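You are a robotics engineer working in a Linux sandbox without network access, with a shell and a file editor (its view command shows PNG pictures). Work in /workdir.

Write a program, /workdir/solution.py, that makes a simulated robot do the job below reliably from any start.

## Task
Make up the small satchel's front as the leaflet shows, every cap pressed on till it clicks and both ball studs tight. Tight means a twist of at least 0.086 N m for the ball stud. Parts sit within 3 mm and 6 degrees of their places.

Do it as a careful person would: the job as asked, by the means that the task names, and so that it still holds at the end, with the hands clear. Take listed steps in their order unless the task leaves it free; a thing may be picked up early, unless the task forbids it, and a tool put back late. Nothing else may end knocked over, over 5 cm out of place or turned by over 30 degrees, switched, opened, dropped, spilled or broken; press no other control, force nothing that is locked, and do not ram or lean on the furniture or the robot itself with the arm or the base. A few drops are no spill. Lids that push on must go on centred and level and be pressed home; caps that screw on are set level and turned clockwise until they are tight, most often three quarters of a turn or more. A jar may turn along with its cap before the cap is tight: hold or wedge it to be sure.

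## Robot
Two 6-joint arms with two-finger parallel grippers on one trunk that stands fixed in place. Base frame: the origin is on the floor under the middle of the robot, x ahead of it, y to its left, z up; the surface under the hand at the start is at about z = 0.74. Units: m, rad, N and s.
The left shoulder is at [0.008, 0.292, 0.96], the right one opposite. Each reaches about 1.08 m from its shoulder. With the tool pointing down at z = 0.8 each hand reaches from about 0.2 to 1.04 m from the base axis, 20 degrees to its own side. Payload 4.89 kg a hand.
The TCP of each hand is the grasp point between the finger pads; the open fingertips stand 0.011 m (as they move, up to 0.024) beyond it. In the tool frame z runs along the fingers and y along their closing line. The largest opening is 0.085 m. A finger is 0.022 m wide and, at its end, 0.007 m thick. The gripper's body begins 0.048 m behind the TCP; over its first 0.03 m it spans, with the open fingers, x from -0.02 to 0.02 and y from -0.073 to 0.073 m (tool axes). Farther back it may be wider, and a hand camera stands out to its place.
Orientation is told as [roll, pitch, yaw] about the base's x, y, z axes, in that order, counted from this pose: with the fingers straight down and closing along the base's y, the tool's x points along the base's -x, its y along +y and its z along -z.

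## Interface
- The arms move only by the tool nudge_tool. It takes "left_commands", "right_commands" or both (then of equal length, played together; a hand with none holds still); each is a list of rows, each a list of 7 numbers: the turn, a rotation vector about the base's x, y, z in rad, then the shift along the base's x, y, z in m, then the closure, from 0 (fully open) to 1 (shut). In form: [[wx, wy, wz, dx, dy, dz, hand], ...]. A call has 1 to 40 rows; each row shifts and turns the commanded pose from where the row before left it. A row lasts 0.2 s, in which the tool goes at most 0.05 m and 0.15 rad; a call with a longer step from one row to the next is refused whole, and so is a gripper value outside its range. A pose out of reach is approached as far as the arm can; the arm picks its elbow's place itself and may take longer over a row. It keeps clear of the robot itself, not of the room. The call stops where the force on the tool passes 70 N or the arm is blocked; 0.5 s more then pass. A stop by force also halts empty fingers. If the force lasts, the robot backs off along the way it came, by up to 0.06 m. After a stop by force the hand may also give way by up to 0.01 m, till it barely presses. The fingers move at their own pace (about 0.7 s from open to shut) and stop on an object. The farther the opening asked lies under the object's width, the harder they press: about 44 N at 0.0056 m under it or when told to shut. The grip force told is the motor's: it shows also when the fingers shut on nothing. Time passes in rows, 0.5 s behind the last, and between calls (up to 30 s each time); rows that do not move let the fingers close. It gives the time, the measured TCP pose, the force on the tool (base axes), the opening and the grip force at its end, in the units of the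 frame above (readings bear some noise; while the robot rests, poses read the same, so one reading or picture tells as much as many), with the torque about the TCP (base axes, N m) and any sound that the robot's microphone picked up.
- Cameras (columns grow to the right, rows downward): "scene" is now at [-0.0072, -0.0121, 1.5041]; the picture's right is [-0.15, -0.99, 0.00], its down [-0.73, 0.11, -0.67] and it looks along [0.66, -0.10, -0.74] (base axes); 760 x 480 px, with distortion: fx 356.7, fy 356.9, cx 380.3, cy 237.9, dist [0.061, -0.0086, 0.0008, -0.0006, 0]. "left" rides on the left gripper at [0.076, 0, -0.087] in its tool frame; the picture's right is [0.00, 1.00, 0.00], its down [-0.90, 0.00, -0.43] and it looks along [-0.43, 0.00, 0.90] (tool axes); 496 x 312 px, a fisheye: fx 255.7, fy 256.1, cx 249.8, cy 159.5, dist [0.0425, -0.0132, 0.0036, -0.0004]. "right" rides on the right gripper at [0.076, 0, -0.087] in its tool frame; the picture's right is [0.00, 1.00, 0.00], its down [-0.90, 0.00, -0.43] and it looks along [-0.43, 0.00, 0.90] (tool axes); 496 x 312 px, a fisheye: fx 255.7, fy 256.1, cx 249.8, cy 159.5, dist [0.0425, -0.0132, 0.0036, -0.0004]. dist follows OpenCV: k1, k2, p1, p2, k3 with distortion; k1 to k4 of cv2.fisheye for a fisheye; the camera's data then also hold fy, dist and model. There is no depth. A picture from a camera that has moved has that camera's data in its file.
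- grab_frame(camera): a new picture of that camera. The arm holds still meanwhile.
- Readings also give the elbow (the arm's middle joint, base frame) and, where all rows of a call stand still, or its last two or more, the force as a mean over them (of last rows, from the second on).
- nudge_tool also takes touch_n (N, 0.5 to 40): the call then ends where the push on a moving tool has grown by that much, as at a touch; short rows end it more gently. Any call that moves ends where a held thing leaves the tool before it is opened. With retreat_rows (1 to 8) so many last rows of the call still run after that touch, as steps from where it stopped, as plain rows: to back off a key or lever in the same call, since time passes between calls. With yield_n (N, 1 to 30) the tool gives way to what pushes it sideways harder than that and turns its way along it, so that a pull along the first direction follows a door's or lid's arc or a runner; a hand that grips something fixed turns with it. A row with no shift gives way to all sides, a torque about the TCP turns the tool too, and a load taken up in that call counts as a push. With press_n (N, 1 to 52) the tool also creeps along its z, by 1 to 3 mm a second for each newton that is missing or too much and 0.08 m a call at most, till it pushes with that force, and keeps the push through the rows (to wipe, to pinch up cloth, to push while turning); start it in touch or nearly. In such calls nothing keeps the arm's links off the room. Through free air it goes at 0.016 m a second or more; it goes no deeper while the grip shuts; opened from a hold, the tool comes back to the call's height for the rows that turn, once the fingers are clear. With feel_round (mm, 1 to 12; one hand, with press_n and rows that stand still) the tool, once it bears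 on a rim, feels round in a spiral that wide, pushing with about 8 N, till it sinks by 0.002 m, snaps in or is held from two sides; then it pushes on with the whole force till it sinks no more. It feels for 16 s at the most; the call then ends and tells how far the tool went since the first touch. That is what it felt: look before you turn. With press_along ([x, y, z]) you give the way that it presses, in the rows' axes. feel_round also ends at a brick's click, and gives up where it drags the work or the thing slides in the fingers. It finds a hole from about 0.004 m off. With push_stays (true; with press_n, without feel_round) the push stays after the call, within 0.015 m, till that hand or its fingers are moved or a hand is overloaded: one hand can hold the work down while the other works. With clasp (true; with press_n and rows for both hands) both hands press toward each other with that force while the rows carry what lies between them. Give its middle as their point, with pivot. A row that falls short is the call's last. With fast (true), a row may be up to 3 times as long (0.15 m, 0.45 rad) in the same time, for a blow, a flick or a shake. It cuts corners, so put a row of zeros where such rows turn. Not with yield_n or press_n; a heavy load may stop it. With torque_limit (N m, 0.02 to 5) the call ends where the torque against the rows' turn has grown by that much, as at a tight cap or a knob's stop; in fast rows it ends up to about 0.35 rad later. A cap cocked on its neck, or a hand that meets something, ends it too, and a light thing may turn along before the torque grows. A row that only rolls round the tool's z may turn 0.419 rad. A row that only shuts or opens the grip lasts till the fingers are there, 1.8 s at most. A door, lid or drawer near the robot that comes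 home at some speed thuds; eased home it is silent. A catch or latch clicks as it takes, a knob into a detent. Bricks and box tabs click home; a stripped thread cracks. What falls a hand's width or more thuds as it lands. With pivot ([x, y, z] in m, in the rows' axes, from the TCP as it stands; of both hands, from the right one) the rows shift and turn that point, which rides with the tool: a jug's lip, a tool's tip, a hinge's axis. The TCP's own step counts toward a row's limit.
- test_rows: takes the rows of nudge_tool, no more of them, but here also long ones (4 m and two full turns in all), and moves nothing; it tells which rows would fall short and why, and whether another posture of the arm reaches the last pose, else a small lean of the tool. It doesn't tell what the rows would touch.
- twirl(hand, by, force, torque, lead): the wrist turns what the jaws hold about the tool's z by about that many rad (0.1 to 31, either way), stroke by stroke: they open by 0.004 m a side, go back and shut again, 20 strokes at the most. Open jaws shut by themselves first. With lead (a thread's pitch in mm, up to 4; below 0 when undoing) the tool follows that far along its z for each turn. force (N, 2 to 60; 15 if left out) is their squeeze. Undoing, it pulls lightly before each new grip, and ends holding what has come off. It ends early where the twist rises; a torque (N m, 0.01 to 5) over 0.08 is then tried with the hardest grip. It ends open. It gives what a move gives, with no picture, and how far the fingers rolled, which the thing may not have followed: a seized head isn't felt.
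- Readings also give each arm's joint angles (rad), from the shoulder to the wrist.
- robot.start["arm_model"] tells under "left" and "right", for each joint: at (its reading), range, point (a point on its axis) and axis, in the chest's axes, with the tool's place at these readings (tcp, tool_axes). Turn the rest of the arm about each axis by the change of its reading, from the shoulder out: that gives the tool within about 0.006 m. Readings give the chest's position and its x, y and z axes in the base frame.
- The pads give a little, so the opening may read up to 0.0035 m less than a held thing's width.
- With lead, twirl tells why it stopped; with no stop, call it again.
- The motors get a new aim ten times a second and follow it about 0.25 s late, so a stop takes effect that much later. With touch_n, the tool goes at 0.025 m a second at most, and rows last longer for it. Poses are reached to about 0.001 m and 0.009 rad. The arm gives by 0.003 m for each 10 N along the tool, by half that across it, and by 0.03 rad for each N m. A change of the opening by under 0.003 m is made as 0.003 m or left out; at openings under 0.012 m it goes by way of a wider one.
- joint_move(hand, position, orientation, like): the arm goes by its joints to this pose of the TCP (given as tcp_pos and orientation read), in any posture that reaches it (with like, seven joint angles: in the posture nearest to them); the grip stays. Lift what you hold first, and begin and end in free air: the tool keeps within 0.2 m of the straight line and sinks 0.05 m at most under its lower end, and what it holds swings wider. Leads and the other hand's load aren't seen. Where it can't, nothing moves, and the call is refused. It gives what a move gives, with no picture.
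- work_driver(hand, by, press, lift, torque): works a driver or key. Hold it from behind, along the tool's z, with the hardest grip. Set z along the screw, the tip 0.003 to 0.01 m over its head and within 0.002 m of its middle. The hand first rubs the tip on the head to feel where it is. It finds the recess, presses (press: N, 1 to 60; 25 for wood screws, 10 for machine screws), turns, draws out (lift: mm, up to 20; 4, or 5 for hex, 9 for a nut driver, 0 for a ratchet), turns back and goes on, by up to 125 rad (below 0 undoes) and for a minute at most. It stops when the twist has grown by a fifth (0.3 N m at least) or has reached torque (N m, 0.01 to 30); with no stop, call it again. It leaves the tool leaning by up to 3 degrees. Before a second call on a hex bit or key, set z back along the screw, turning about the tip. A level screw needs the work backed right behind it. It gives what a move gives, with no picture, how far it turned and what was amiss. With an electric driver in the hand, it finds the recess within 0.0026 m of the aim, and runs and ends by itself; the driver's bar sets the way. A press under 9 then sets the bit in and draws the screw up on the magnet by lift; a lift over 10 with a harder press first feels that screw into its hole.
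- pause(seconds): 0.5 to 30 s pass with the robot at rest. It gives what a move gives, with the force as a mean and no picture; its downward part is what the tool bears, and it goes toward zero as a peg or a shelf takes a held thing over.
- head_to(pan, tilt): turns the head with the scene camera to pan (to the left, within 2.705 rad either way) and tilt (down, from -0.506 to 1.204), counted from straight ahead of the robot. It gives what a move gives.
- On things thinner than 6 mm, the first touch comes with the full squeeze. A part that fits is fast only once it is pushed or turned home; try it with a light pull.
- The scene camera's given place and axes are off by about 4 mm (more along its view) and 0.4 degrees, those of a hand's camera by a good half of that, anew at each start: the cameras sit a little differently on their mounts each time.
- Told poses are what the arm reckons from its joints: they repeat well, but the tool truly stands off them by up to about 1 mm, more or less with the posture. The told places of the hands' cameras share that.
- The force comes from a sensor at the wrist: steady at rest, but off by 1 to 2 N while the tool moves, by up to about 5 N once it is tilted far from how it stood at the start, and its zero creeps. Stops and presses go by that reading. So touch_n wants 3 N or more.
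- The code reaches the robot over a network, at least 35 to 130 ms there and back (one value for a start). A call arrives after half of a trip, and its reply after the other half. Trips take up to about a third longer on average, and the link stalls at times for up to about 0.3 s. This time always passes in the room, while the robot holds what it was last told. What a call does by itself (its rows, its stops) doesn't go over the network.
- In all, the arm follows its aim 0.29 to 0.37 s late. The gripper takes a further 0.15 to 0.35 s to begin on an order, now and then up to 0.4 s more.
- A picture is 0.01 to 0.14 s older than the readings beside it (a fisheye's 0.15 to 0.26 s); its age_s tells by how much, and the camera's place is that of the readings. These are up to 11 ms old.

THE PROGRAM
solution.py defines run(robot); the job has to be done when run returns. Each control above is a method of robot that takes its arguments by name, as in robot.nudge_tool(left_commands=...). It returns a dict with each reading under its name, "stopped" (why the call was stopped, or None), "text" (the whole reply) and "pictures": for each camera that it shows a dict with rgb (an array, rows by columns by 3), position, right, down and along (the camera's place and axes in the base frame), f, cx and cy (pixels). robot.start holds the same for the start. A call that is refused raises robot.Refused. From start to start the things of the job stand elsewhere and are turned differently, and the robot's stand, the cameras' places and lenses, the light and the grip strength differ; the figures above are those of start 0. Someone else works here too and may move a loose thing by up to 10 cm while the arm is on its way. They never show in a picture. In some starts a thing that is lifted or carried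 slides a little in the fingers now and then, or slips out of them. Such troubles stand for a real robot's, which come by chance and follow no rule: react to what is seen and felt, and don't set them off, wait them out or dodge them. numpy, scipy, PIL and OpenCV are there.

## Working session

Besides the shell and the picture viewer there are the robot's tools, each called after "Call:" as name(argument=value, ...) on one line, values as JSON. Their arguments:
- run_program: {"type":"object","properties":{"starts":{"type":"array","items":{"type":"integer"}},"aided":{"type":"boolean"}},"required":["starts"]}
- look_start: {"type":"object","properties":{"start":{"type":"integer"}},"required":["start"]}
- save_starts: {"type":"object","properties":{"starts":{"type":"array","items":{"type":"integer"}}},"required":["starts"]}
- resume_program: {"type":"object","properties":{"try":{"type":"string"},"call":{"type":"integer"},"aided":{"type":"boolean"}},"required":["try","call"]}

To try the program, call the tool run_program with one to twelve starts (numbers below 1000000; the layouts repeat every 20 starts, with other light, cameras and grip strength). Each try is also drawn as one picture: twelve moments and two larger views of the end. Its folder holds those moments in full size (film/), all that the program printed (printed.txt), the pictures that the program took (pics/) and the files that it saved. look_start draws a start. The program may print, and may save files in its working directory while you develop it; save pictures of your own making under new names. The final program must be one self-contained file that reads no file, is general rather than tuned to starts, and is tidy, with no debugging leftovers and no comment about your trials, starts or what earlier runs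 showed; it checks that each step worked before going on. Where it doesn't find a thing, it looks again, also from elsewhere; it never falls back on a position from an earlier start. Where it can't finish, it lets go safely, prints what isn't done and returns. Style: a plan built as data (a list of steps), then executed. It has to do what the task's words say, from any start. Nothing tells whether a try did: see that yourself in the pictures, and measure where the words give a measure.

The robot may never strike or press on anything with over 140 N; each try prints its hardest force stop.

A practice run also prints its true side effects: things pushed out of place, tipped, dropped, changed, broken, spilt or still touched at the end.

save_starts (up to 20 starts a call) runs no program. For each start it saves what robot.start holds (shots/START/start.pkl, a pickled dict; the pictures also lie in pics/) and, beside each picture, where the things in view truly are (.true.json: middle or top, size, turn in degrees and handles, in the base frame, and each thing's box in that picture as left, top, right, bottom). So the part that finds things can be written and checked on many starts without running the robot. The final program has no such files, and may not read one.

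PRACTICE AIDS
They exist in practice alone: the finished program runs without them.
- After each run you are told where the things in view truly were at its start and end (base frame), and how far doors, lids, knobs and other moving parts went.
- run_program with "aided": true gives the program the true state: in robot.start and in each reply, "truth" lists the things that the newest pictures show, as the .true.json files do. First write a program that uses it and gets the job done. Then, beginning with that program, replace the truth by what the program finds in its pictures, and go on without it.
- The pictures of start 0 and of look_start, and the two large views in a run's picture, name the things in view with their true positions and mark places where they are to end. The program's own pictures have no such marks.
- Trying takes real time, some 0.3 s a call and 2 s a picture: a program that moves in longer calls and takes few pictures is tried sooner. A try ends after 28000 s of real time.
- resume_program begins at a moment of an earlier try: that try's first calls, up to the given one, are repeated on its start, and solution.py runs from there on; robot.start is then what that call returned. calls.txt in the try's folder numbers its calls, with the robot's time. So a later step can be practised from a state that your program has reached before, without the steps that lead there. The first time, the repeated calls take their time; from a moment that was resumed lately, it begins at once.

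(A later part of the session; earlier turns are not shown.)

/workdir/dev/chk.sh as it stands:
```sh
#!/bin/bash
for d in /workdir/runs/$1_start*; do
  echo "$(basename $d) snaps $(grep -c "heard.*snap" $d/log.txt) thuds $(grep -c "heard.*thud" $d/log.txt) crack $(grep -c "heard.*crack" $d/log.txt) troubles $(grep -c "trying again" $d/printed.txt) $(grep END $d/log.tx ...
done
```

Call:
run_program(starts=[58,59,60,61,62,63,64,65,66,67,68,69])

```text
start 58: the program ran to its end; ended at 1416 s after 602 calls; force stops 0; side effects: none; picture: runs/030_start58/film.png
truly, at the start (base frame, m): small satchel middle [0.605, -0.14, 0.77], turned -10.0 degrees; pocket panel middle [0.489, 0.122, 0.759], turned -92.0 degrees; flap panel middle [0.579, 0.119, 0.759], turned -92.0 degrees; cat badge middle [0.682, 0.116, 0.759], turned -92.0 degrees; closing strap middle [0.65, -0.355, 0.759], turned -78.0 degrees; ring tab middle [0.686, 0.194, 0.759], turned -92.0 degrees; silver concho middle [0.712, -0.441, 0.757], turned -78.0 degrees; closing strap middle [0.66, -0.403, 0.759], turned -78.0 degrees; ring tab middle [0.682, 0.038, 0.759], turned -92.0 degrees; silver concho middle [0.721, -0.485, 0.757], turned -78.0 degrees; ball stud middle [0.756, -0.432, 0.768], turned -78.0 degrees; ball stud middle [0.765, -0.476, 0.768], turned -78.0 degrees; rivet cap middle [0.579, -0.468, 0.758], turned -78.0 degrees; rivet cap middle [0.588, -0.512, 0.758], turned -78.0 degrees; rivet cap middle [0.597, -0.556, 0.758], turned -78.0 degrees; rivet cap middle [0.623, -0.459, 0.758], turned -78.0 degrees
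truly, at the end (base frame, m): small satchel middle [0.605, -0.141, 0.77], turned -10.0 degrees; pocket panel middle [0.597, -0.196, 0.784], turned -10.0 degrees; flap panel middle [0.611, -0.117, 0.784], turned -10.0 degrees; cat badge middle [0.611, -0.113, 0.788], turned -10.0 degrees; closing strap middle [0.655, -0.169, 0.788], turned -10.0 degrees; ring tab middle [0.701, -0.114, 0.788], turned -11.0 degrees; closing strap middle [0.549, -0.15, 0.788], turned -10.0 degrees; ring tab middle [0.526, -0.083, 0.788], turned -11.0 degrees; silver concho middle [0.542, -0.192, 0.792], turned -45.0 degrees; ball stud middle [0.542, -0.191, 0.807], turned -88.0 degrees; ball stud middle [0.648, -0.21, 0.807], turned -87.0 degrees; rivet cap middle [0.558, -0.101, 0.794], turned -71.0 degrees; rivet cap middle [0.507, -0.185, 0.79], turned -52.0 degrees; rivet cap middle [0.523, -0.095, 0.794], turned -15.0 degrees; eye cap middle [0.596, -0.106, 0.794], turned -160.0 degrees; eye cap middle [0.626, -0.111, 0.794], turned -64.0 degrees
a part slipped from the right hand; trying again
the rivet cap is not where it was; trying again
the rivet cap is not where it was; trying again
the rivet cap is not where it was; trying again

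start 59: the program ran to its end; ended at 1216 s after 486 calls; force stops 0; side effects: none; picture: runs/030_start59/film.png
truly, at the start (base frame, m): small satchel middle [0.758, -0.047, 0.77], turned -83.0 degrees; pocket panel middle [0.633, 0.231, 0.759], turned -82.0 degrees; flap panel middle [0.722, 0.244, 0.759], turned -82.0 degrees; cat badge middle [0.823, 0.258, 0.759], turned -82.0 degrees; closing strap middle [0.787, -0.223, 0.759], turned -86.0 degrees; ring tab middle [0.814, 0.336, 0.759], turned -82.0 degrees; silver concho middle [0.836, -0.317, 0.757], turned -86.0 degrees; closing strap middle [0.79, -0.272, 0.759], turned -86.0 degrees; ring tab middle [0.837, 0.182, 0.759], turned -82.0 degrees; silver concho middle [0.839, -0.362, 0.757], turned -86.0 degrees; ball stud middle [0.881, -0.314, 0.768], turned -86.0 degrees; ball stud middle [0.89, -0.341, 0.756], turned 104.0 degrees; rivet cap middle [0.701, -0.326, 0.758], turned -86.0 degrees; rivet cap middle [0.704, -0.371, 0.758], turned -86.0 degrees; rivet cap middle [0.707, -0.416, 0.758], turned -86.0 degrees; rivet cap middle [0.746, -0.323, 0.758], turned -86.0 degrees
truly, at the end (base frame, m): small satchel middle [0.758, -0.046, 0.77], turned -83.0 degrees; pocket panel middle [0.701, -0.054, 0.784], turned -83.0 degrees; flap panel middle [0.782, -0.044, 0.784], turned -83.0 degrees; cat badge middle [0.784, -0.043, 0.788], turned -83.0 degrees; closing strap middle [0.747, -0.102, 0.788], turned -83.0 degrees; ring tab middle [0.812, -0.129, 0.788], turned -82.0 degrees; silver concho middle [0.704, -0.107, 0.792], turned -78.0 degrees; closing strap middle [0.733, 0.004, 0.788], turned -82.0 degrees; ring tab middle [0.789, 0.048, 0.788], turned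 -80.0 degrees; silver concho middle [0.69, -0.001, 0.792], turned 178.0 degrees; ball stud middle [0.69, -0.001, 0.807], turned -40.0 degrees; ball stud middle [0.704, -0.108, 0.807], turned 1.0 degrees; rivet cap middle [0.781, 0.011, 0.794], turned -78.0 degrees; rivet cap middle [0.686, 0.034, 0.79], turned -78.0 degrees; rivet cap middle [0.709, -0.142, 0.79], turned -79.0 degrees; rivet cap middle [0.8, -0.13, 0.794], turned -139.0 degrees

start 60: the program ran to its end; ended at 1191 s after 510 calls; force stops 0; side effects: none; picture: runs/030_start60/film.png
truly, at the start (base frame, m): small satchel middle [0.715, -0.137, 0.77], turned -87.0 degrees; pocket panel middle [0.569, 0.182, 0.759], turned -104.0 degrees; flap panel middle [0.656, 0.16, 0.759], turned -104.0 degrees; cat badge middle [0.756, 0.134, 0.759], turned -104.0 degrees; closing strap middle [0.632, -0.363, 0.759], turned -73.0 degrees; ring tab middle [0.777, 0.209, 0.759], turned -104.0 degrees; silver concho middle [0.703, -0.443, 0.757], turned -73.0 degrees; closing strap middle [0.647, -0.41, 0.759], turned -73.0 degrees; ring tab middle [0.739, 0.058, 0.759], turned -104.0 degrees; silver concho middle [0.716, -0.486, 0.757], turned -73.0 degrees; ball stud middle [0.73, -0.428, 0.756], turned -52.0 degrees; ball stud middle [0.759, -0.472, 0.768], turned -73.0 degrees; rivet cap middle [0.574, -0.483, 0.758], turned -73.0 degrees; rivet cap middle [0.587, -0.526, 0.758], turned -73.0 degrees; rivet cap middle [0.601, -0.569, 0.758], turned -73.0 degrees; rivet cap middle [0.617, -0.47, 0.758], turned -73.0 degrees
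truly, at the end (base frame, m): small satchel middle [0.713, -0.137, 0.77], turned -87.0 degrees; pocket panel middle [0.657, -0.141, 0.784], turned -87.0 degrees; flap panel middle [0.738, -0.137, 0.784], turned -87.0 degrees; cat badge middle [0.741, -0.137, 0.788], turned -87.0 degrees; closing strap middle [0.697, -0.193, 0.788], turned -87.0 degrees; ring tab middle [0.76, -0.225, 0.788], turned -87.0 degrees; silver concho middle [0.655, -0.193, 0.792], turned -144.0 degrees; closing strap middle [0.692, -0.084, 0.788], turned -87.0 degrees; ring tab middle [0.752, -0.047, 0.788], turned -87.0 degrees; silver concho middle [0.65, -0.086, 0.792], turned -39.0 degrees; ball stud middle [0.655, -0.194, 0.807], turned -176.0 degrees; ball stud middle [0.65, -0.086, 0.807], turned -88.0 degrees; rivet cap middle [0.742, -0.081, 0.794], turned -65.0 degrees; rivet cap middle [0.648, -0.051, 0.79], turned -65.0 degrees; rivet cap middle [0.749, -0.224, 0.794], turned 5.0 degrees; rivet cap middle [0.747, -0.189, 0.794], turned -65.0 degrees
the rivet cap is not where it was; trying again

start 61: the program ran to its end; ended at 1198 s after 480 calls; force stops 0; side effects: none; picture: runs/030_start61/film.png
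truly, at the start (base frame, m): small satchel middle [0.658, -0.05, 0.77], turned 168.0 degrees; pocket panel middle [0.575, 0.201, 0.759], turned -81.0 degrees; flap panel middle [0.664, 0.215, 0.759], turned -81.0 degrees; cat badge middle [0.765, 0.231, 0.759], turned -81.0 degrees; closing strap middle [0.683, -0.261, 0.759], turned -70.0 degrees; ring tab middle [0.756, 0.308, 0.759], turned -81.0 degrees; silver concho middle [0.757, -0.337, 0.757], turned -70.0 degrees; closing strap middle [0.7, -0.307, 0.759], turned -70.0 degrees; ring tab middle [0.78, 0.154, 0.759], turned -81.0 degrees; silver concho middle [0.772, -0.379, 0.757], turned -70.0 degrees; ball stud middle [0.809, -0.303, 0.756], turned -3.0 degrees; ball stud middle [0.826, -0.379, 0.756], turned -4.0 degrees; rivet cap middle [0.63, -0.384, 0.758], turned -70.0 degrees; rivet cap middle [0.646, -0.426, 0.758], turned -70.0 degrees; rivet cap middle [0.661, -0.468, 0.758], turned -70.0 degrees; rivet cap middle [0.672, -0.368, 0.758], turned -70.0 degrees
truly, at the end (base frame, m): small satchel middle [0.659, -0.05, 0.77], turned 168.0 degrees; pocket panel middle [0.671, 0.006, 0.784], turned 168.0 degrees; flap panel middle [0.655, -0.073, 0.784], turned 168.0 degrees; cat badge middle [0.654, -0.077, 0.788], turned 168.0 degrees; closing strap middle [0.611, -0.02, 0.788], turned 168.0 degrees; ring tab middle [0.738, -0.11, 0.788], turned 168.0 degrees; closing strap middle [0.716, -0.042, 0.788], turned 168.0 degrees; ring tab middle [0.563, -0.074, 0.788], turned 169.0 degrees; silver concho middle [0.62, 0.022, 0.792], turned -64.0 degrees; ball stud middle [0.725, -0.001, 0.807], turned 75.0 degrees; ball stud middle [0.619, 0.021, 0.807], turned 72.0 degrees; rivet cap middle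 [0.759, -0.008, 0.79], turned -65.0 degrees; rivet cap middle [0.6, -0.069, 0.794], turned -21.0 degrees; rivet cap middle [0.585, 0.029, 0.79], turned -66.0 degrees; rivet cap middle [0.706, -0.091, 0.794], turned -112.0 degrees; rivet cap middle [0.566, -0.061, 0.794], turned 24.0 degrees

start 62: the program ran to its end; ended at 1330 s after 581 calls; force stops 0; side effects: satchel concho is still touched; satchel stud is still touched; picture: runs/030_start62/film.png
truly, at the start (base frame, m): small satchel middle [0.667, -0.069, 0.77], turned 0.0 degrees; pocket panel middle [0.577, 0.181, 0.759], turned -79.0 degrees; flap panel middle [0.666, 0.198, 0.759], turned -79.0 degrees; cat badge middle [0.766, 0.219, 0.759], turned -79.0 degrees; closing strap middle [0.63, -0.241, 0.759], turned -89.0 degrees; ring tab middle [0.753, 0.296, 0.759], turned -79.0 degrees; silver concho middle [0.674, -0.337, 0.757], turned -89.0 degrees; closing strap middle [0.63, -0.29, 0.759], turned -89.0 degrees; ring tab middle [0.784, 0.143, 0.759], turned -79.0 degrees; silver concho middle [0.675, -0.382, 0.757], turned -89.0 degrees; ball stud middle [0.719, -0.337, 0.768], turned -89.0 degrees; ball stud middle [0.781, -0.397, 0.748], turned -16.0 degrees; rivet cap middle [0.539, -0.339, 0.758], turned -89.0 degrees; rivet cap middle [0.54, -0.384, 0.758], turned -89.0 degrees; rivet cap middle [0.54, -0.429, 0.758], turned -89.0 degrees; rivet cap middle [0.584, -0.338, 0.758], turned -89.0 degrees
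truly, at the end (base frame, m): small satchel middle [0.32, -0.386, 0.884], turned 49.0 degrees; pocket panel middle [0.339, -0.43, 0.919], turned 49.0 degrees; flap panel middle [0.3, -0.367, 0.884], turned 49.0 degrees; cat badge middle [0.294, -0.365, 0.884], turned 49.0 degrees; closing strap middle [0.288, -0.435, 0.878], turned 49.0 degrees; ring tab middle [0.334, -0.302, 0.921], turned 77.0 degrees; silver concho middle [0.365, -0.398, 0.953], turned -32.0 degrees; closing strap middle [0.347, -0.365, 0.932], turned 49.0 degrees; ring tab middle [0.234, -0.423, 0.829], turned 102.0 degrees; silver concho middle [0.305, -0.468, 0.899], turned -5.0 degrees; ball stud middle [0.295, -0.468, 0.91], turned -75.0 degrees; ball stud middle [0.353, -0.398, 0.968], turned 107.0 degrees; rivet cap middle [0.239, -0.421, 0.842], turned 8.0 degrees; rivet cap middle [0.339, -0.305, 0.934], turned -57.0 degrees; rivet cap middle [0.259, -0.398, 0.86], turned -33.0 degrees; rivet cap middle [0.387, -0.375, 0.971], turned -57.0 degrees
a part slipped from the right hand; trying again
a part slipped from the right hand; trying again
the rivet cap is not in the fingers as it was; trying again
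a part slipped from the right hand; trying again
Stopped: the satchel is not to be seen. Not done: screw the ball stud at (54.1, -44.1) mm; square the ring tab at (-89.2, 48.1) mm; square the ring tab at (89.2, 48.1) mm

start 63: the program ran to its end; ended at 1248 s after 469 calls; force stops 0; side effects: none; picture: runs/030_start63/film.png
truly, at the start (base frame, m): small satchel middle [0.681, -0.038, 0.77], turned -88.0 degrees; pocket panel middle [0.528, 0.26, 0.759], turned -102.0 degrees; flap panel middle [0.616, 0.241, 0.759], turned -102.0 degrees; cat badge middle [0.716, 0.22, 0.759], turned -102.0 degrees; closing strap middle [0.62, -0.253, 0.759], turned -115.0 degrees; ring tab middle [0.734, 0.296, 0.759], turned -102.0 degrees; silver concho middle [0.619, -0.359, 0.757], turned -115.0 degrees; closing strap middle [0.599, -0.297, 0.759], turned -115.0 degrees; ring tab middle [0.702, 0.143, 0.759], turned -102.0 degrees; silver concho middle [0.6, -0.4, 0.757], turned -115.0 degrees; ball stud middle [0.659, -0.378, 0.768], turned -115.0 degrees; ball stud middle [0.641, -0.419, 0.768], turned -115.0 degrees; rivet cap middle [0.496, -0.303, 0.758], turned -115.0 degrees; rivet cap middle [0.477, -0.343, 0.758], turned -115.0 degrees; rivet cap middle [0.458, -0.384, 0.758], turned -115.0 degrees; rivet cap middle [0.537, -0.321, 0.758], turned -115.0 degrees
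truly, at the end (base frame, m): small satchel middle [0.682, -0.037, 0.77], turned -88.0 degrees; pocket panel middle [0.625, -0.039, 0.784], turned -88.0 degrees; flap panel middle [0.706, -0.036, 0.784], turned -88.0 degrees; cat badge middle [0.708, -0.037, 0.788], turned -88.0 degrees; closing strap middle [0.661, 0.016, 0.788], turned -89.0 degrees; ring tab middle [0.727, -0.124, 0.788], turned -88.0 degrees; silver concho middle [0.62, 0.015, 0.792], turned -128.0 degrees; closing strap middle [0.665, -0.092, 0.788], turned -88.0 degrees; ring tab middle [0.722, 0.053, 0.788], turned -88.0 degrees; silver concho middle [0.623, -0.094, 0.792], turned -144.0 degrees; ball stud middle [0.619, 0.015, 0.807], turned -144.0 degrees; ball stud middle [0.623, -0.093, 0.807], turned -176.0 degrees; rivet cap middle [0.618, 0.05, 0.79], turned -111.0 degrees; rivet cap middle [0.714, -0.09, 0.794], turned -110.0 degrees; rivet cap middle [0.624, -0.128, 0.79], turned -110.0 degrees; eye cap middle [0.714, -0.021, 0.794], turned -112.0 degrees

start 64: the program ran to its end; ended at 1229 s after 526 calls; force stops 0; side effects: none; picture: runs/030_start64/film.png
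truly, at the start (base frame, m): small satchel middle [0.633, -0.148, 0.77], turned -95.0 degrees; pocket panel middle [0.618, 0.133, 0.759], turned -95.0 degrees; flap panel middle [0.708, 0.125, 0.759], turned -95.0 degrees; cat badge middle [0.81, 0.116, 0.759], turned -95.0 degrees; closing strap middle [0.672, -0.337, 0.759], turned -104.0 degrees; ring tab middle [0.819, 0.194, 0.759], turned -95.0 degrees; silver concho middle [0.69, -0.442, 0.757], turned -104.0 degrees; closing strap middle [0.66, -0.385, 0.759], turned -104.0 degrees; ring tab middle [0.805, 0.038, 0.759], turned -95.0 degrees; silver concho middle [0.68, -0.486, 0.757], turned -104.0 degrees; ball stud middle [0.734, -0.453, 0.768], turned -104.0 degrees; ball stud middle [0.723, -0.496, 0.768], turned -104.0 degrees; rivet cap middle [0.559, -0.409, 0.758], turned -104.0 degrees; rivet cap middle [0.549, -0.453, 0.758], turned -104.0 degrees; rivet cap middle [0.538, -0.497, 0.758], turned -104.0 degrees; rivet cap middle [0.603, -0.42, 0.758], turned -104.0 degrees
truly, at the end (base frame, m): small satchel middle [0.634, -0.148, 0.77], turned -95.0 degrees; pocket panel middle [0.578, -0.142, 0.784], turned -95.0 degrees; flap panel middle [0.658, -0.151, 0.784], turned -95.0 degrees; cat badge middle [0.661, -0.151, 0.788], turned -95.0 degrees; closing strap middle [0.62, -0.094, 0.788], turned -95.0 degrees; ring tab middle [0.669, -0.24, 0.788], turned -95.0 degrees; silver concho middle [0.568, -0.196, 0.792], turned -53.0 degrees; closing strap middle [0.61, -0.2, 0.788], turned -95.0 degrees; ring tab middle [0.685, -0.064, 0.788], turned -95.0 degrees; silver concho middle [0.578, -0.089, 0.792], turned -138.0 degrees; ball stud middle [0.568, -0.197, 0.807], turned -129.0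 degrees; ball stud middle [0.578, -0.089, 0.807], turned -128.0 degrees; rivet cap middle [0.672, -0.062, 0.794], turned -114.0 degrees; rivet cap middle [0.66, -0.205, 0.794], turned -112.0 degrees; rivet cap middle [0.669, -0.097, 0.794], turned -111.0 degrees; rivet cap middle [0.581, -0.054, 0.79], turned -111.0 degrees
a part slipped from the right hand; trying again

start 65: the program ran to its end; ended at 1390 s after 544 calls; force stops 0; side effects: none; picture: runs/030_start65/film.png
truly, at the start (base frame, m): small satchel middle [0.638, -0.036, 0.77], turned -92.0 degrees; pocket panel middle [0.593, 0.237, 0.759], turned -84.0 degrees; flap panel middle [0.682, 0.246, 0.759], turned -84.0 degrees; cat badge middle [0.784, 0.258, 0.759], turned -84.0 degrees; closing strap middle [0.691, -0.261, 0.759], turned -79.0 degrees; ring tab middle [0.778, 0.335, 0.759], turned -84.0 degrees; silver concho middle [0.752, -0.348, 0.757], turned -79.0 degrees; closing strap middle [0.7, -0.309, 0.759], turned -79.0 degrees; ring tab middle [0.795, 0.18, 0.759], turned -84.0 degrees; silver concho middle [0.761, -0.392, 0.757], turned -79.0 degrees; ball stud middle [0.795, -0.354, 0.756], turned -69.0 degrees; ball stud middle [0.805, -0.383, 0.768], turned -79.0 degrees; rivet cap middle [0.62, -0.374, 0.758], turned -79.0 degrees; rivet cap middle [0.629, -0.418, 0.758], turned -79.0 degrees; rivet cap middle [0.638, -0.462, 0.758], turned -79.0 degrees; rivet cap middle [0.664, -0.365, 0.758], turned -79.0 degrees
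truly, at the end (base frame, m): small satchel middle [0.638, -0.036, 0.77], turned -92.0 degrees; pocket panel middle [0.582, -0.033, 0.784], turned -93.0 degrees; flap panel middle [0.663, -0.037, 0.784], turned -92.0 degrees; cat badge middle [0.666, -0.037, 0.788], turned -93.0 degrees; closing strap middle [0.617, -0.089, 0.788], turned -93.0 degrees; ring tab middle [0.678, -0.127, 0.788], turned -92.0 degrees; silver concho middle [0.58, 0.021, 0.792], turned 7.0 degrees; closing strap middle [0.622, 0.019, 0.788], turned -93.0 degrees; ring tab middle [0.685, 0.051, 0.788], turned -93.0 degrees; silver concho middle [0.575, -0.088, 0.792], turned -112.0 degrees; ball stud middle [0.575, -0.088, 0.807], turned 75.0 degrees; ball stud middle [0.579, 0.02, 0.807], turned -57.0 degrees; rivet cap middle [0.573, -0.123, 0.79], turned -79.0 degrees; rivet cap middle [0.667, -0.091, 0.794], turned -157.0 degrees; rivet cap middle [0.673, 0.052, 0.794], turned -154.0 degrees; rivet cap middle [0.581, 0.055, 0.79], turned -81.0 degrees
the ball stud is not where it was; trying again

start 66: the program ran to its end; ended at 1378 s after 513 calls; force stops 0; side effects: none; picture: runs/030_start66/film.png
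truly, at the start (base frame, m): small satchel middle [0.635, -0.145, 0.77], turned -99.0 degrees; pocket panel middle [0.561, 0.174, 0.759], turned -106.0 degrees; flap panel middle [0.647, 0.15, 0.759], turned -106.0 degrees; cat badge middle [0.746, 0.122, 0.759], turned -106.0 degrees; closing strap middle [0.543, -0.365, 0.759], turned -66.0 degrees; ring tab middle [0.769, 0.196, 0.759], turned -106.0 degrees; silver concho middle [0.622, -0.436, 0.757], turned -66.0 degrees; closing strap middle [0.563, -0.41, 0.759], turned -66.0 degrees; ring tab middle [0.727, 0.046, 0.759], turned -106.0 degrees; silver concho middle [0.64, -0.478, 0.757], turned -66.0 degrees; ball stud middle [0.663, -0.418, 0.768], turned -66.0 degrees; ball stud middle [0.7, -0.466, 0.756], turned -156.0 degrees; rivet cap middle [0.498, -0.491, 0.758], turned -66.0 degrees; rivet cap middle [0.517, -0.532, 0.758], turned -66.0 degrees; rivet cap middle [0.535, -0.573, 0.758], turned -66.0 degrees; rivet cap middle [0.54, -0.473, 0.758], turned -66.0 degrees
truly, at the end (base frame, m): small satchel middle [0.635, -0.144, 0.77], turned -99.0 degrees; pocket panel middle [0.579, -0.134, 0.784], turned -99.0 degrees; flap panel middle [0.659, -0.148, 0.784], turned -99.0 degrees; cat badge middle [0.661, -0.148, 0.788], turned -99.0 degrees; closing strap middle [0.625, -0.089, 0.788], turned -99.0 degrees; ring tab middle [0.662, -0.238, 0.788], turned -99.0 degrees; silver concho middle [0.583, -0.082, 0.792], turned -60.0 degrees; closing strap middle [0.608, -0.194, 0.788], turned -99.0 degrees; ring tab middle [0.692, -0.063, 0.788], turned -99.0 degrees; silver concho middle [0.566, -0.188, 0.792], turned -17.0 degrees; ball stud middle [0.583, -0.081, 0.807], turned -77.0 degrees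; ball stud middle [0.566, -0.188, 0.807], turned 101.0 degrees; rivet cap middle [0.56, -0.222, 0.79], turned -75.0 degrees; rivet cap middle [0.657, -0.202, 0.794], turned -45.0 degrees; rivet cap middle [0.651, -0.237, 0.794], turned 30.0 degrees; rivet cap middle [0.589, -0.047, 0.79], turned -60.0 degrees

start 67: the program ran to its end; ended at 1309 s after 547 calls; force stops 0; side effects: none; picture: runs/030_start67/film.png
truly, at the start (base frame, m): small satchel middle [0.72, -0.034, 0.77], turned -90.0 degrees; pocket panel middle [0.549, 0.247, 0.759], turned -99.0 degrees; flap panel middle [0.638, 0.232, 0.759], turned -99.0 degrees; cat badge middle [0.739, 0.216, 0.759], turned -99.0 degrees; closing strap middle [0.714, -0.258, 0.759], turned -92.0 degrees; ring tab middle [0.754, 0.292, 0.759], turned -99.0 degrees; silver concho middle [0.755, -0.356, 0.757], turned -92.0 degrees; closing strap middle [0.713, -0.307, 0.759], turned -92.0 degrees; ring tab middle [0.729, 0.138, 0.759], turned -99.0 degrees; silver concho middle [0.753, -0.401, 0.757], turned -92.0 degrees; ball stud middle [0.811, -0.347, 0.756], turned 83.0 degrees; ball stud middle [0.798, -0.402, 0.768], turned -92.0 degrees; rivet cap middle [0.62, -0.352, 0.758], turned -92.0 degrees; rivet cap middle [0.619, -0.397, 0.758], turned -92.0 degrees; rivet cap middle [0.617, -0.442, 0.758], turned -92.0 degrees; rivet cap middle [0.665, -0.353, 0.758], turned -92.0 degrees
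truly, at the end (base frame, m): small satchel middle [0.722, -0.034, 0.77], turned -91.0 degrees; pocket panel middle [0.666, -0.033, 0.784], turned -91.0 degrees; flap panel middle [0.747, -0.034, 0.784], turned -91.0 degrees; cat badge middle [0.749, -0.034, 0.788], turned -91.0 degrees; closing strap middle [0.703, -0.088, 0.788], turned -90.0 degrees; ring tab middle [0.764, -0.122, 0.788], turned -90.0 degrees; silver concho middle [0.662, 0.022, 0.792], turned -138.0 degrees; closing strap middle [0.705, 0.021, 0.788], turned -91.0 degrees; ring tab middle [0.767, 0.055, 0.788], turned -91.0 degrees; silver concho middle [0.661, -0.088, 0.792], turned -68.0 degrees; ball stud middle [0.661, -0.087, 0.807], turned -13.0 degrees; ball stud middle [0.662, 0.021, 0.807], turned 175.0 degrees; rivet cap middle [0.66, -0.122, 0.79], turned -93.0 degrees; rivet cap middle [0.754, 0.02, 0.794], turned -93.0 degrees; rivet cap middle [0.755, 0.055, 0.794], turned -36.0 degrees; rivet cap middle [0.663, 0.056, 0.79], turned -93.0 degrees
the ball stud does not get tight; trying again

start 68: the program ran to its end; ended at 1471 s after 745 calls; force stops 0; side effects: none; picture: runs/030_start68/film.png
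truly, at the start (base frame, m): small satchel middle [0.596, -0.062, 0.77], turned -90.0 degrees; pocket panel middle [0.475, 0.202, 0.759], turned -74.0 degrees; flap panel middle [0.562, 0.228, 0.759], turned -74.0 degrees; cat badge middle [0.66, 0.256, 0.759], turned -74.0 degrees; closing strap middle [0.645, -0.243, 0.759], turned -96.0 degrees; ring tab middle [0.64, 0.332, 0.759], turned -74.0 degrees; silver concho middle [0.678, -0.344, 0.757], turned -96.0 degrees; closing strap middle [0.64, -0.292, 0.759], turned -96.0 degrees; ring tab middle [0.684, 0.182, 0.759], turned -74.0 degrees; silver concho middle [0.673, -0.389, 0.757], turned -96.0 degrees; ball stud middle [0.723, -0.349, 0.768], turned -96.0 degrees; ball stud middle [0.718, -0.394, 0.768], turned -96.0 degrees; rivet cap middle [0.544, -0.33, 0.758], turned -96.0 degrees; rivet cap middle [0.539, -0.375, 0.758], turned -96.0 degrees; rivet cap middle [0.534, -0.42, 0.758], turned -96.0 degrees; rivet cap middle [0.589, -0.335, 0.758], turned -96.0 degrees
truly, at the end (base frame, m): small satchel middle [0.596, -0.061, 0.77], turned -90.0 degrees; pocket panel middle [0.539, -0.062, 0.784], turned -90.0 degrees; flap panel middle [0.62, -0.06, 0.784], turned -90.0 degrees; cat badge middle [0.624, -0.061, 0.788], turned -90.0 degrees; closing strap middle [0.577, -0.007, 0.788], turned -90.0 degrees; ring tab middle [0.638, -0.15, 0.788], turned -92.0 degrees; silver concho middle [0.678, -0.344, 0.757], turned -96.0 degrees; closing strap middle [0.577, -0.116, 0.788], turned -90.0 degrees; ring tab middle [0.639, 0.028, 0.788], turned -91.0 degrees; silver concho middle [0.673, -0.389, 0.757], turned -96.0 degrees; ball stud middle [0.723, -0.349, 0.768], turned -96.0 degrees; ball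 stud middle [0.718, -0.394, 0.768], turned -96.0 degrees; rivet cap middle [0.627, -0.115, 0.794], turned -97.0 degrees; rivet cap middle [0.535, -0.15, 0.79], turned -97.0 degrees; rivet cap middle [0.627, 0.028, 0.794], turned -66.0 degrees; rivet cap middle [0.627, -0.007, 0.794], turned -98.0 degrees
a part slipped from the right hand; trying again
the rivet cap did not click; trying again
the fingers did not get round the rivet cap; trying again
the rivet cap did not click; trying again
no rivet cap lies where a hand can take it; trying again
no rivet cap lies where a hand can take it; trying again
Stopped: no rivet cap is to be found within reach. Not done: press the rivet cap at (89.2, 48.1) mm; lay the silver concho at (-54.1, -44.1) mm; lay the silver concho at (54.1, -44.1) mm; screw the ball stud at (-54.1, -44.1) mm; screw the ball stud at (54.1, -44.1) mm; square the ring tab at (-89.2, 48.1) mm; square the ring tab at (89.2, 48.1) mm

start 69: the program ran to its end; ended at 1413 s after 480 calls; force stops 0; side effects: none; picture: runs/030_start69/film.png
truly, at the start (base frame, m): small satchel middle [0.673, -0.038, 0.77], turned -93.0 degrees; pocket panel middle [0.557, 0.26, 0.759], turned -97.0 degrees; flap panel middle [0.646, 0.248, 0.759], turned -97.0 degrees; cat badge middle [0.747, 0.236, 0.759], turned -97.0 degrees; closing strap middle [0.743, -0.254, 0.759], turned -90.0 degrees; ring tab middle [0.76, 0.313, 0.759], turned -97.0 degrees; silver concho middle [0.786, -0.351, 0.757], turned -90.0 degrees; closing strap middle [0.743, -0.303, 0.759], turned -90.0 degrees; ring tab middle [0.74, 0.158, 0.759], turned -97.0 degrees; silver concho middle [0.786, -0.396, 0.757], turned -90.0 degrees; ball stud middle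 [0.815, -0.335, 0.756], turned 117.0 degrees; ball stud middle [0.831, -0.397, 0.768], turned -90.0 degrees; rivet cap middle [0.651, -0.35, 0.758], turned -90.0 degrees; rivet cap middle [0.651, -0.395, 0.758], turned -90.0 degrees; rivet cap middle [0.65, -0.44, 0.758], turned -90.0 degrees; rivet cap middle [0.696, -0.351, 0.758], turned -90.0 degrees
truly, at the end (base frame, m): small satchel middle [0.675, -0.037, 0.77], turned -93.0 degrees; pocket panel middle [0.619, -0.035, 0.784], turned -93.0 degrees; flap panel middle [0.699, -0.038, 0.784], turned -93.0 degrees; cat badge middle [0.703, -0.039, 0.788], turned -93.0 degrees; closing strap middle [0.659, 0.018, 0.788], turned -93.0 degrees; ring tab middle [0.714, -0.128, 0.788], turned -93.0 degrees; silver concho middle [0.617, 0.019, 0.792], turned -138.0 degrees; closing strap middle [0.655, -0.09, 0.788], turned -93.0 degrees; ring tab middle [0.723, 0.05, 0.788], turned -93.0 degrees; silver concho middle [0.612, -0.088, 0.792], turned -93.0 degrees; ball stud middle [0.611, -0.088, 0.807], turned -173.0 degrees; ball stud middle [0.617, 0.02, 0.807], turned -114.0 degrees; rivet cap middle [0.61, -0.123, 0.79], turned -93.0 degrees; rivet cap middle [0.619, 0.055, 0.79], turned -93.0 degrees; rivet cap middle [0.711, 0.05, 0.794], turned -47.0 degrees; rivet cap middle [0.709, 0.015, 0.794], turned -93.0 degrees
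```

```bash
cd /workdir; dev/chk.sh 030; awk '/====== 20/,0' runs/030_start62/log.txt | cut -c1-220 | head -150
```

```text
030_start58 snaps 9 thuds 0 crack 0 troubles 4  cpu 191 real 2823 | - - - T T - - - T T 
030_start59 snaps 9 thuds 0 crack 0 troubles 0  cpu 121 real 2507 | - - - T T - - - T T 
030_start60 snaps 9 thuds 0 crack 0 troubles 1  cpu 127 real 2553 | - - - T T - - - T T 
030_start61 snaps 9 thuds 0 crack 0 troubles 0  cpu 130 real 2544 | - - - T T - - - T T 
030_start62 snaps 9 thuds 0 crack 0 troubles 4  cpu 249 real 2731 | - - - T T 
030_start63 snaps 9 thuds 0 crack 0 troubles 0  cpu 129 real 2601 | - - - T T - - - T slip0.15 
030_start64 snaps 9 thuds 0 crack 0 troubles 1  cpu 149 real 2560 | - - - T T - - - T T 
030_start65 snaps 9 thuds 0 crack 0 troubles 1  cpu 174 real 2700 | - - - T T - - - T T 
030_start66 snaps 9 thuds 0 crack 0 troubles 0  cpu 137 real 2848 | - - - T T - - - slip0.15 slip0.15 
030_start67 snaps 9 thuds 0 crack 0 troubles 1  cpu 141 real 2596 | - - - T T the jaws are shut, and hold nothing {'fingers rolled': 0.0, 'strokes': 0} - - - T T 
030_start68 snaps 8 thuds 0 crack 0 troubles 6  cpu 435 real 2514 | 
030_start69 snaps 9 thuds 0 crack 0 troubles 0  cpu 131 real 2981 | - - - - slip0.14 slip0.14 - - - slip0.13 slip0.14 
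[ 453  905.1 p114]  ====== 20 screw the ball stud at (-54.1, -44.1) mm cpu 224 real 1742
[ 453  905.1 p114]  inspect ball stud(719.5 -337.7 755.0 y0.0 t0.0) s0.63
[ 459  916.0 p117]   =strays cpu 228
          ball stud(719.5 -338.0 755.0 y0.0 t0.0) s0.58
[ 459  916.0 p117]  inspect ball stud(779.8 -411.4 748.2 y80.4 t90.0) s0.34
[ 466  931.3 p120]   =strays cpu 231
          ball stud(779.7 -411.1 748.2 y80.6 t90.0) s0.54
[ 466  931.3 p120]  =choose Move right ball stud(719.5 -338.0 755.0 y0.0 t0.0) s0.58 c0.0 hand(719.5 -338.0 781.6 y0.0 t0.0) -> (612.6 -130.8 820.6 y-0.4 t0.0) final cpu 232
[ 466  931.3 p120]  pick Move right ball stud(719.5 -338.0 755.0 y0.0 t0.0) s0.58 c0.0 hand(719.5 -338.0 781.6 y0.0 t0.0) -> (612.6 -130.8 820.6 y-0.4 t0.0) final
[ 469  942.2 p121]   judged in spotted ball stud(719.8 -337.7 755.2 y0.0 t0.0) s0.69 col 1.00 d [ 0.29  0.36  0.24 -0.    0.    0.  ]
[ 471  945.8 p121]   =feel 0.0 xy [ 0.46 -0.06] F[-1.5  0.1  0.8] (4,)
[ 472  947.5 p121]   =set_gap asked 10.5 gap 16.3 grip 22 F[-1.6  0.2  1. ]
[ 473  949.1 p121]  put_on screw the ball stud at (-54.1, -44.1) mm (-54.1 -44.1 12.0 y-0.0 t0.0)
[ 476  953.2 p122]    judged in check_load ball stud(614.0 -130.7 806.9 y-0.0 t0.3) s0.62 col 1.00 d [ 1.05 -0.1   0.12 -0.    0.    0.  ]
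[ 476  953.2 p122]    judged in check_load ball stud(613.2 -130.8 807.8 y-0.0 t0.3) s0.71 col 1.00 d [ 0.26 -0.12  0.95  0.    0.    0.  ]
[ 476  953.2 p122]   =check_load gap 16.3 grip 22 load (-0.2 0.0 -25.7 y0.3 t0.3)
[ 476  953.2 p122]   =check_satchel True (667.3 -87.0 782.0 y-0.2 t0.0)
[ 477  955.5 p122]   =feel 6.0 xy [-0.24  0.05] F[-2.   0.1  0.9] (4,)
[ 479  959.4 p122]  =set_gap asked 22.3 gap 22.3 grip 0 F[-1.5  0.5  0.2]
[ 480  960.9 p122]  screw_tight screw the ball stud at (-54.1, -44.1) mm ball stud(613.0 -130.9 794.0 y-0.2 t0.0) s1.00
[ 492 1021.8 p122]      > twirl []  {'fingers rolled': 12.008, 'strokes': 5}
[ 499 1076.0 p122]      > twirl []  {'fingers rolled': 12.008, 'strokes': 5}
[ 502 1124.4 p122]      > twirl []  {'fingers rolled': 12.008, 'strokes': 5}
[ 505 1157.9 p122]      > twirl [] the twist at the wrist rose to the torque asked for {'fingers rolled': 2.81, 'strokes': 4}
[ 512 1209.3 p122]      > twirl [] the twist at the wrist rose to the torque asked for {'fingers rolled': 4.625, 'strokes': 5}
[ 513 1210.8 p122]  confirm screw the ball stud at (-54.1, -44.1) mm
[ 514 1210.8 p123]   =check_satchel True (666.6 -86.9 782.0 y-0.3 t0.0)
[ 514 1210.8 p123]   judged in confirm ball stud(612.3 -131.4 794.1 y-0.3 t0.0) s0.53 col 1.00 d [ 0.04 -0.67  0.12  0.   -0.   -0.  ]
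[ 514 1210.8 p123]  ====== 21 screw the ball stud at (54.1, -44.1) mm cpu 234 real 2391
[ 514 1210.8 p123]  =choose Move right ball stud(779.7 -411.1 748.2 y80.6 t90.0) s0.54 c29.8 hand(773.9 -396.9 767.5 y-9.4 t0.0) -> (438.5 -58.5 767.5 y-0.0 t0.0) STAGE lean 0 part(446.5 -71.7 748.2 y90.0 t90.0) cpu 235
[ 514 1210.8 p123]  pick Move right ball stud(779.7 -411.1 748.2 y80.6 t90.0) s0.54 c29.8 hand(773.9 -396.9 767.5 y-9.4 t0.0) -> (438.5 -58.5 767.5 y-0.0 t0.0) STAGE lean 0 part(446.5 -71.7 748.2 y90.0 t90.0)
[ 517 1217.2 p124]   judged in spotted ball stud(779.9 -411.4 748.3 y80.4 t90.0) s0.56 col 0.99 d [ 0.28 -0.21  0.06  0.   -0.   -3.19]
[ 519 1220.6 p124]   =feel -0.3 xy [-0.55  0.18] F[-1.5 -0.1 -0.1] (4,)
[ 520 1222.1 p124]   =set_gap asked 20.3 gap 26.5 grip 25 F[-1.7 -0.5  0.5]
[ 521 1223.7 p124]  set_down (446.5 -71.7 748.2 y90.0 t90.0)
[ 524 1231.3 p124]   =feel 5.0 xy [0.04 0.25] F[-1.   0.4  1.1] ()
[ 525 1233.2 p124]   =set_gap asked 85.0 gap 85.1 grip 0 F[-1.6 -0.2  0.4]
[ 526 1234.7 p124]   inspect ball stud(446.5 -71.7 748.2 y90.0 t90.0) s1.00
[ 532 1242.5 p127]    =strays cpu 238
          ball stud(446.2 -71.8 748.2 y89.3 t90.0) s0.63
[ 532 1242.5 p127]  =choose Move right ball stud(446.2 -71.8 748.2 y89.3 t90.0) s0.63 c12.1 hand(446.4 -50.6 767.2 y-90.7 t15.0) -> (451.4 -40.2 761.2 y75.0 t75.0) STAGE lean -15 part(446.5 -58.5 740.0 y-105.0 t0.0) cpu 
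[ 532 1242.5 p127]  pick Move right ball stud(446.2 -71.8 748.2 y89.3 t90.0) s0.63 c12.1 hand(446.4 -50.6 767.2 y-90.7 t15.0) -> (451.4 -40.2 761.2 y75.0 t75.0) STAGE lean -15 part(446.5 -58.5 740.0 y-105.0 t0.0)
[ 535 1254.4 p128]   judged in spotted ball stud(446.3 -72.6 747.6 y90.1 t90.0) s0.76 col 1.00 d [ 0.17 -0.76 -0.64  0.    0.   14.26]
[ 537 1258.0 p128]   =feel 0.2 xy [-0.12  0.24] F[-1.9 -1.   2.7] (4,)
[ 538 1259.5 p128]   =set_gap asked 10.5 gap 16.8 grip 23 F[-2.7 -1.1  4. ]
[ 539 1261.0 p128]  set_down (446.5 -58.5 740.0 y-105.0 t0.0)
[ 542 1270.1 p128]   =feel 12.9 xy [-0.3  -0.82] F[-4.1 -0.5  3.8] ()
[ 543 1272.6 p128]   =set_gap asked 85.0 gap 84.9 grip 0 F[-4.3 -0.7  3. ]
[ 544 1274.0 p128]   inspect ball stud(446.5 -58.5 740.0 y-105.0 t0.0) s1.00
[ 550 1282.4 p131]    =strays cpu 244
          ball stud(445.5 -59.2 740.0 y-0.0 t0.0) s0.75
[ 550 1282.4 p131]  =choose Move right ball stud(445.5 -59.2 740.0 y-0.0 t0.0) s0.75 c0.0 hand(445.5 -59.2 766.6 y-0.0 t0.0) -> (720.5 -131.4 820.6 y-0.3 t0.0) final cpu 244
[ 550 1282.4 p131]  pick Move right ball stud(445.5 -59.2 740.0 y-0.0 t0.0) s0.75 c0.0 hand(445.5 -59.2 766.6 y-0.0 t0.0) -> (720.5 -131.4 820.6 y-0.3 t0.0) final
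[ 553 1286.9 p132]   judged in spotted ball stud(445.6 -59.0 740.0 y0.0 t0.0) s0.73 col 1.00 d [ 0.01  0.18 -0.02 -0.    0.    0.  ]
[ 555 1290.3 p132]   =feel -0.5 xy [0.01 0.3 ] F[-1.9 -0.1  0.1] (4,)
[ 556 1291.8 p132]   =set_gap asked 10.5 gap 16.3 grip 21 F[-1.6 -0.1  0.5]
[ 557 1293.3 p132]  put_on screw the ball stud at (54.1, -44.1) mm (54.1 -44.1 12.0 y-0.0 t0.0)
[ 560 1298.3 p133]    judged in check_load ball stud(721.0 -132.7 809.0 y-0.5 t0.1) s0.37 col 0.88 d [-0.01 -0.81  0.02 -0.    0.    0.  ]
[ 560 1298.3 p133]    judged in check_load ball stud(721.0 -132.8 809.1 y-0.5 t0.1) s0.38 col 0.88 d [-0.11 -0.87  0.15  0.    0.    0.  ]
[ 560 1298.3 p133]   =check_load gap 16.3 grip 26 load (-0.0 -1.2 -26.0 y-0.3 t0.3)
[ 560 1298.3 p133]   =check_satchel True (666.2 -87.0 782.0 y-0.4 t0.0)
[ 563 1302.8 p133]   =feel 12.0 xy [ 0.01 -0.56] F[-0.2 -1.2 -2.2] (4,)
[ 564 1304.2 p133]   =feel 12.0 xy [ 0.01 -0.56] F[-1.  -0.5  0.5] (7,)
[ 564 1304.2 p133]   refind_satchel
[ 566 1307.0 p134]     judged in check_load ball stud(656.9 -78.3 925.8 y-51.6 t0.3) s0.21 col 0.77 d [-1.33  0.46 -0.04 -0.    0.   -0.  ]
[ 566 1307.0 p134]     judged in check_load ball stud(656.6 -81.2 925.9 y-51.6 t0.3) s0.23 col 0.55 d [-1.7  -2.41  0.14  0.   -0.    0.  ]
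[ 566 1307.0 p134]    =check_load gap 16.8 grip 27 load (-1.2 -1.9 -26.1 y-0.3 t0.3)
[ 568 1309.5 p135]     judged in check_load ball stud(654.5 -88.8 926.0 y-0.7 t0.3) s0.19 col 0.86 d [-0.86  0.7   0.   -0.    0.   -0.  ]
[ 568 1309.5 p135]     judged in check_load ball stud(655.3 -91.3 926.0 y-0.7 t0.3) s0.19 col 0.62 d [-0.06 -1.72 -0.05  0.   -0.   -0.  ]
[ 568 1309.5 p135]    =check_load gap 16.8 grip 27 load (-2.1 -1.2 -26.1 y-0.3 t0.3)
[ 570 1312.1 p136]     judged in check_load ball stud(659.0 -96.2 926.2 y51.4 t0.4) s0.22 col 0.99 d [-0.07  0.12  0.02 -0.   -0.   -0.  ]
[ 570 1312.1 p136]     judged in check_load ball stud(656.4 -99.7 926.1 y51.4 t0.4) s0.28 col 0.91 d [-2.74 -3.37 -0.07  0.   -0.    0.  ]
[ 570 1312.1 p136]    =check_load gap 16.8 grip 27 load (-2.0 -1.1 -26.1 y-0.3 t0.3)
[ 579 1324.0 p140]   !! refind_satchel GiveUp the satchel is not to be seen
[ 579 1324.0 p140]  !! put_on GiveUp the satchel is not to be seen
[ 579 1324.0 p140]  set_down (446.5 -58.5 740.0 y-0.0 t0.0)
[ 580 1327.4 p140]  !! set_down Blocked the right arm fell short of its goal
[ 581 1330.4 p140]  END cpu 249 real 2731
```

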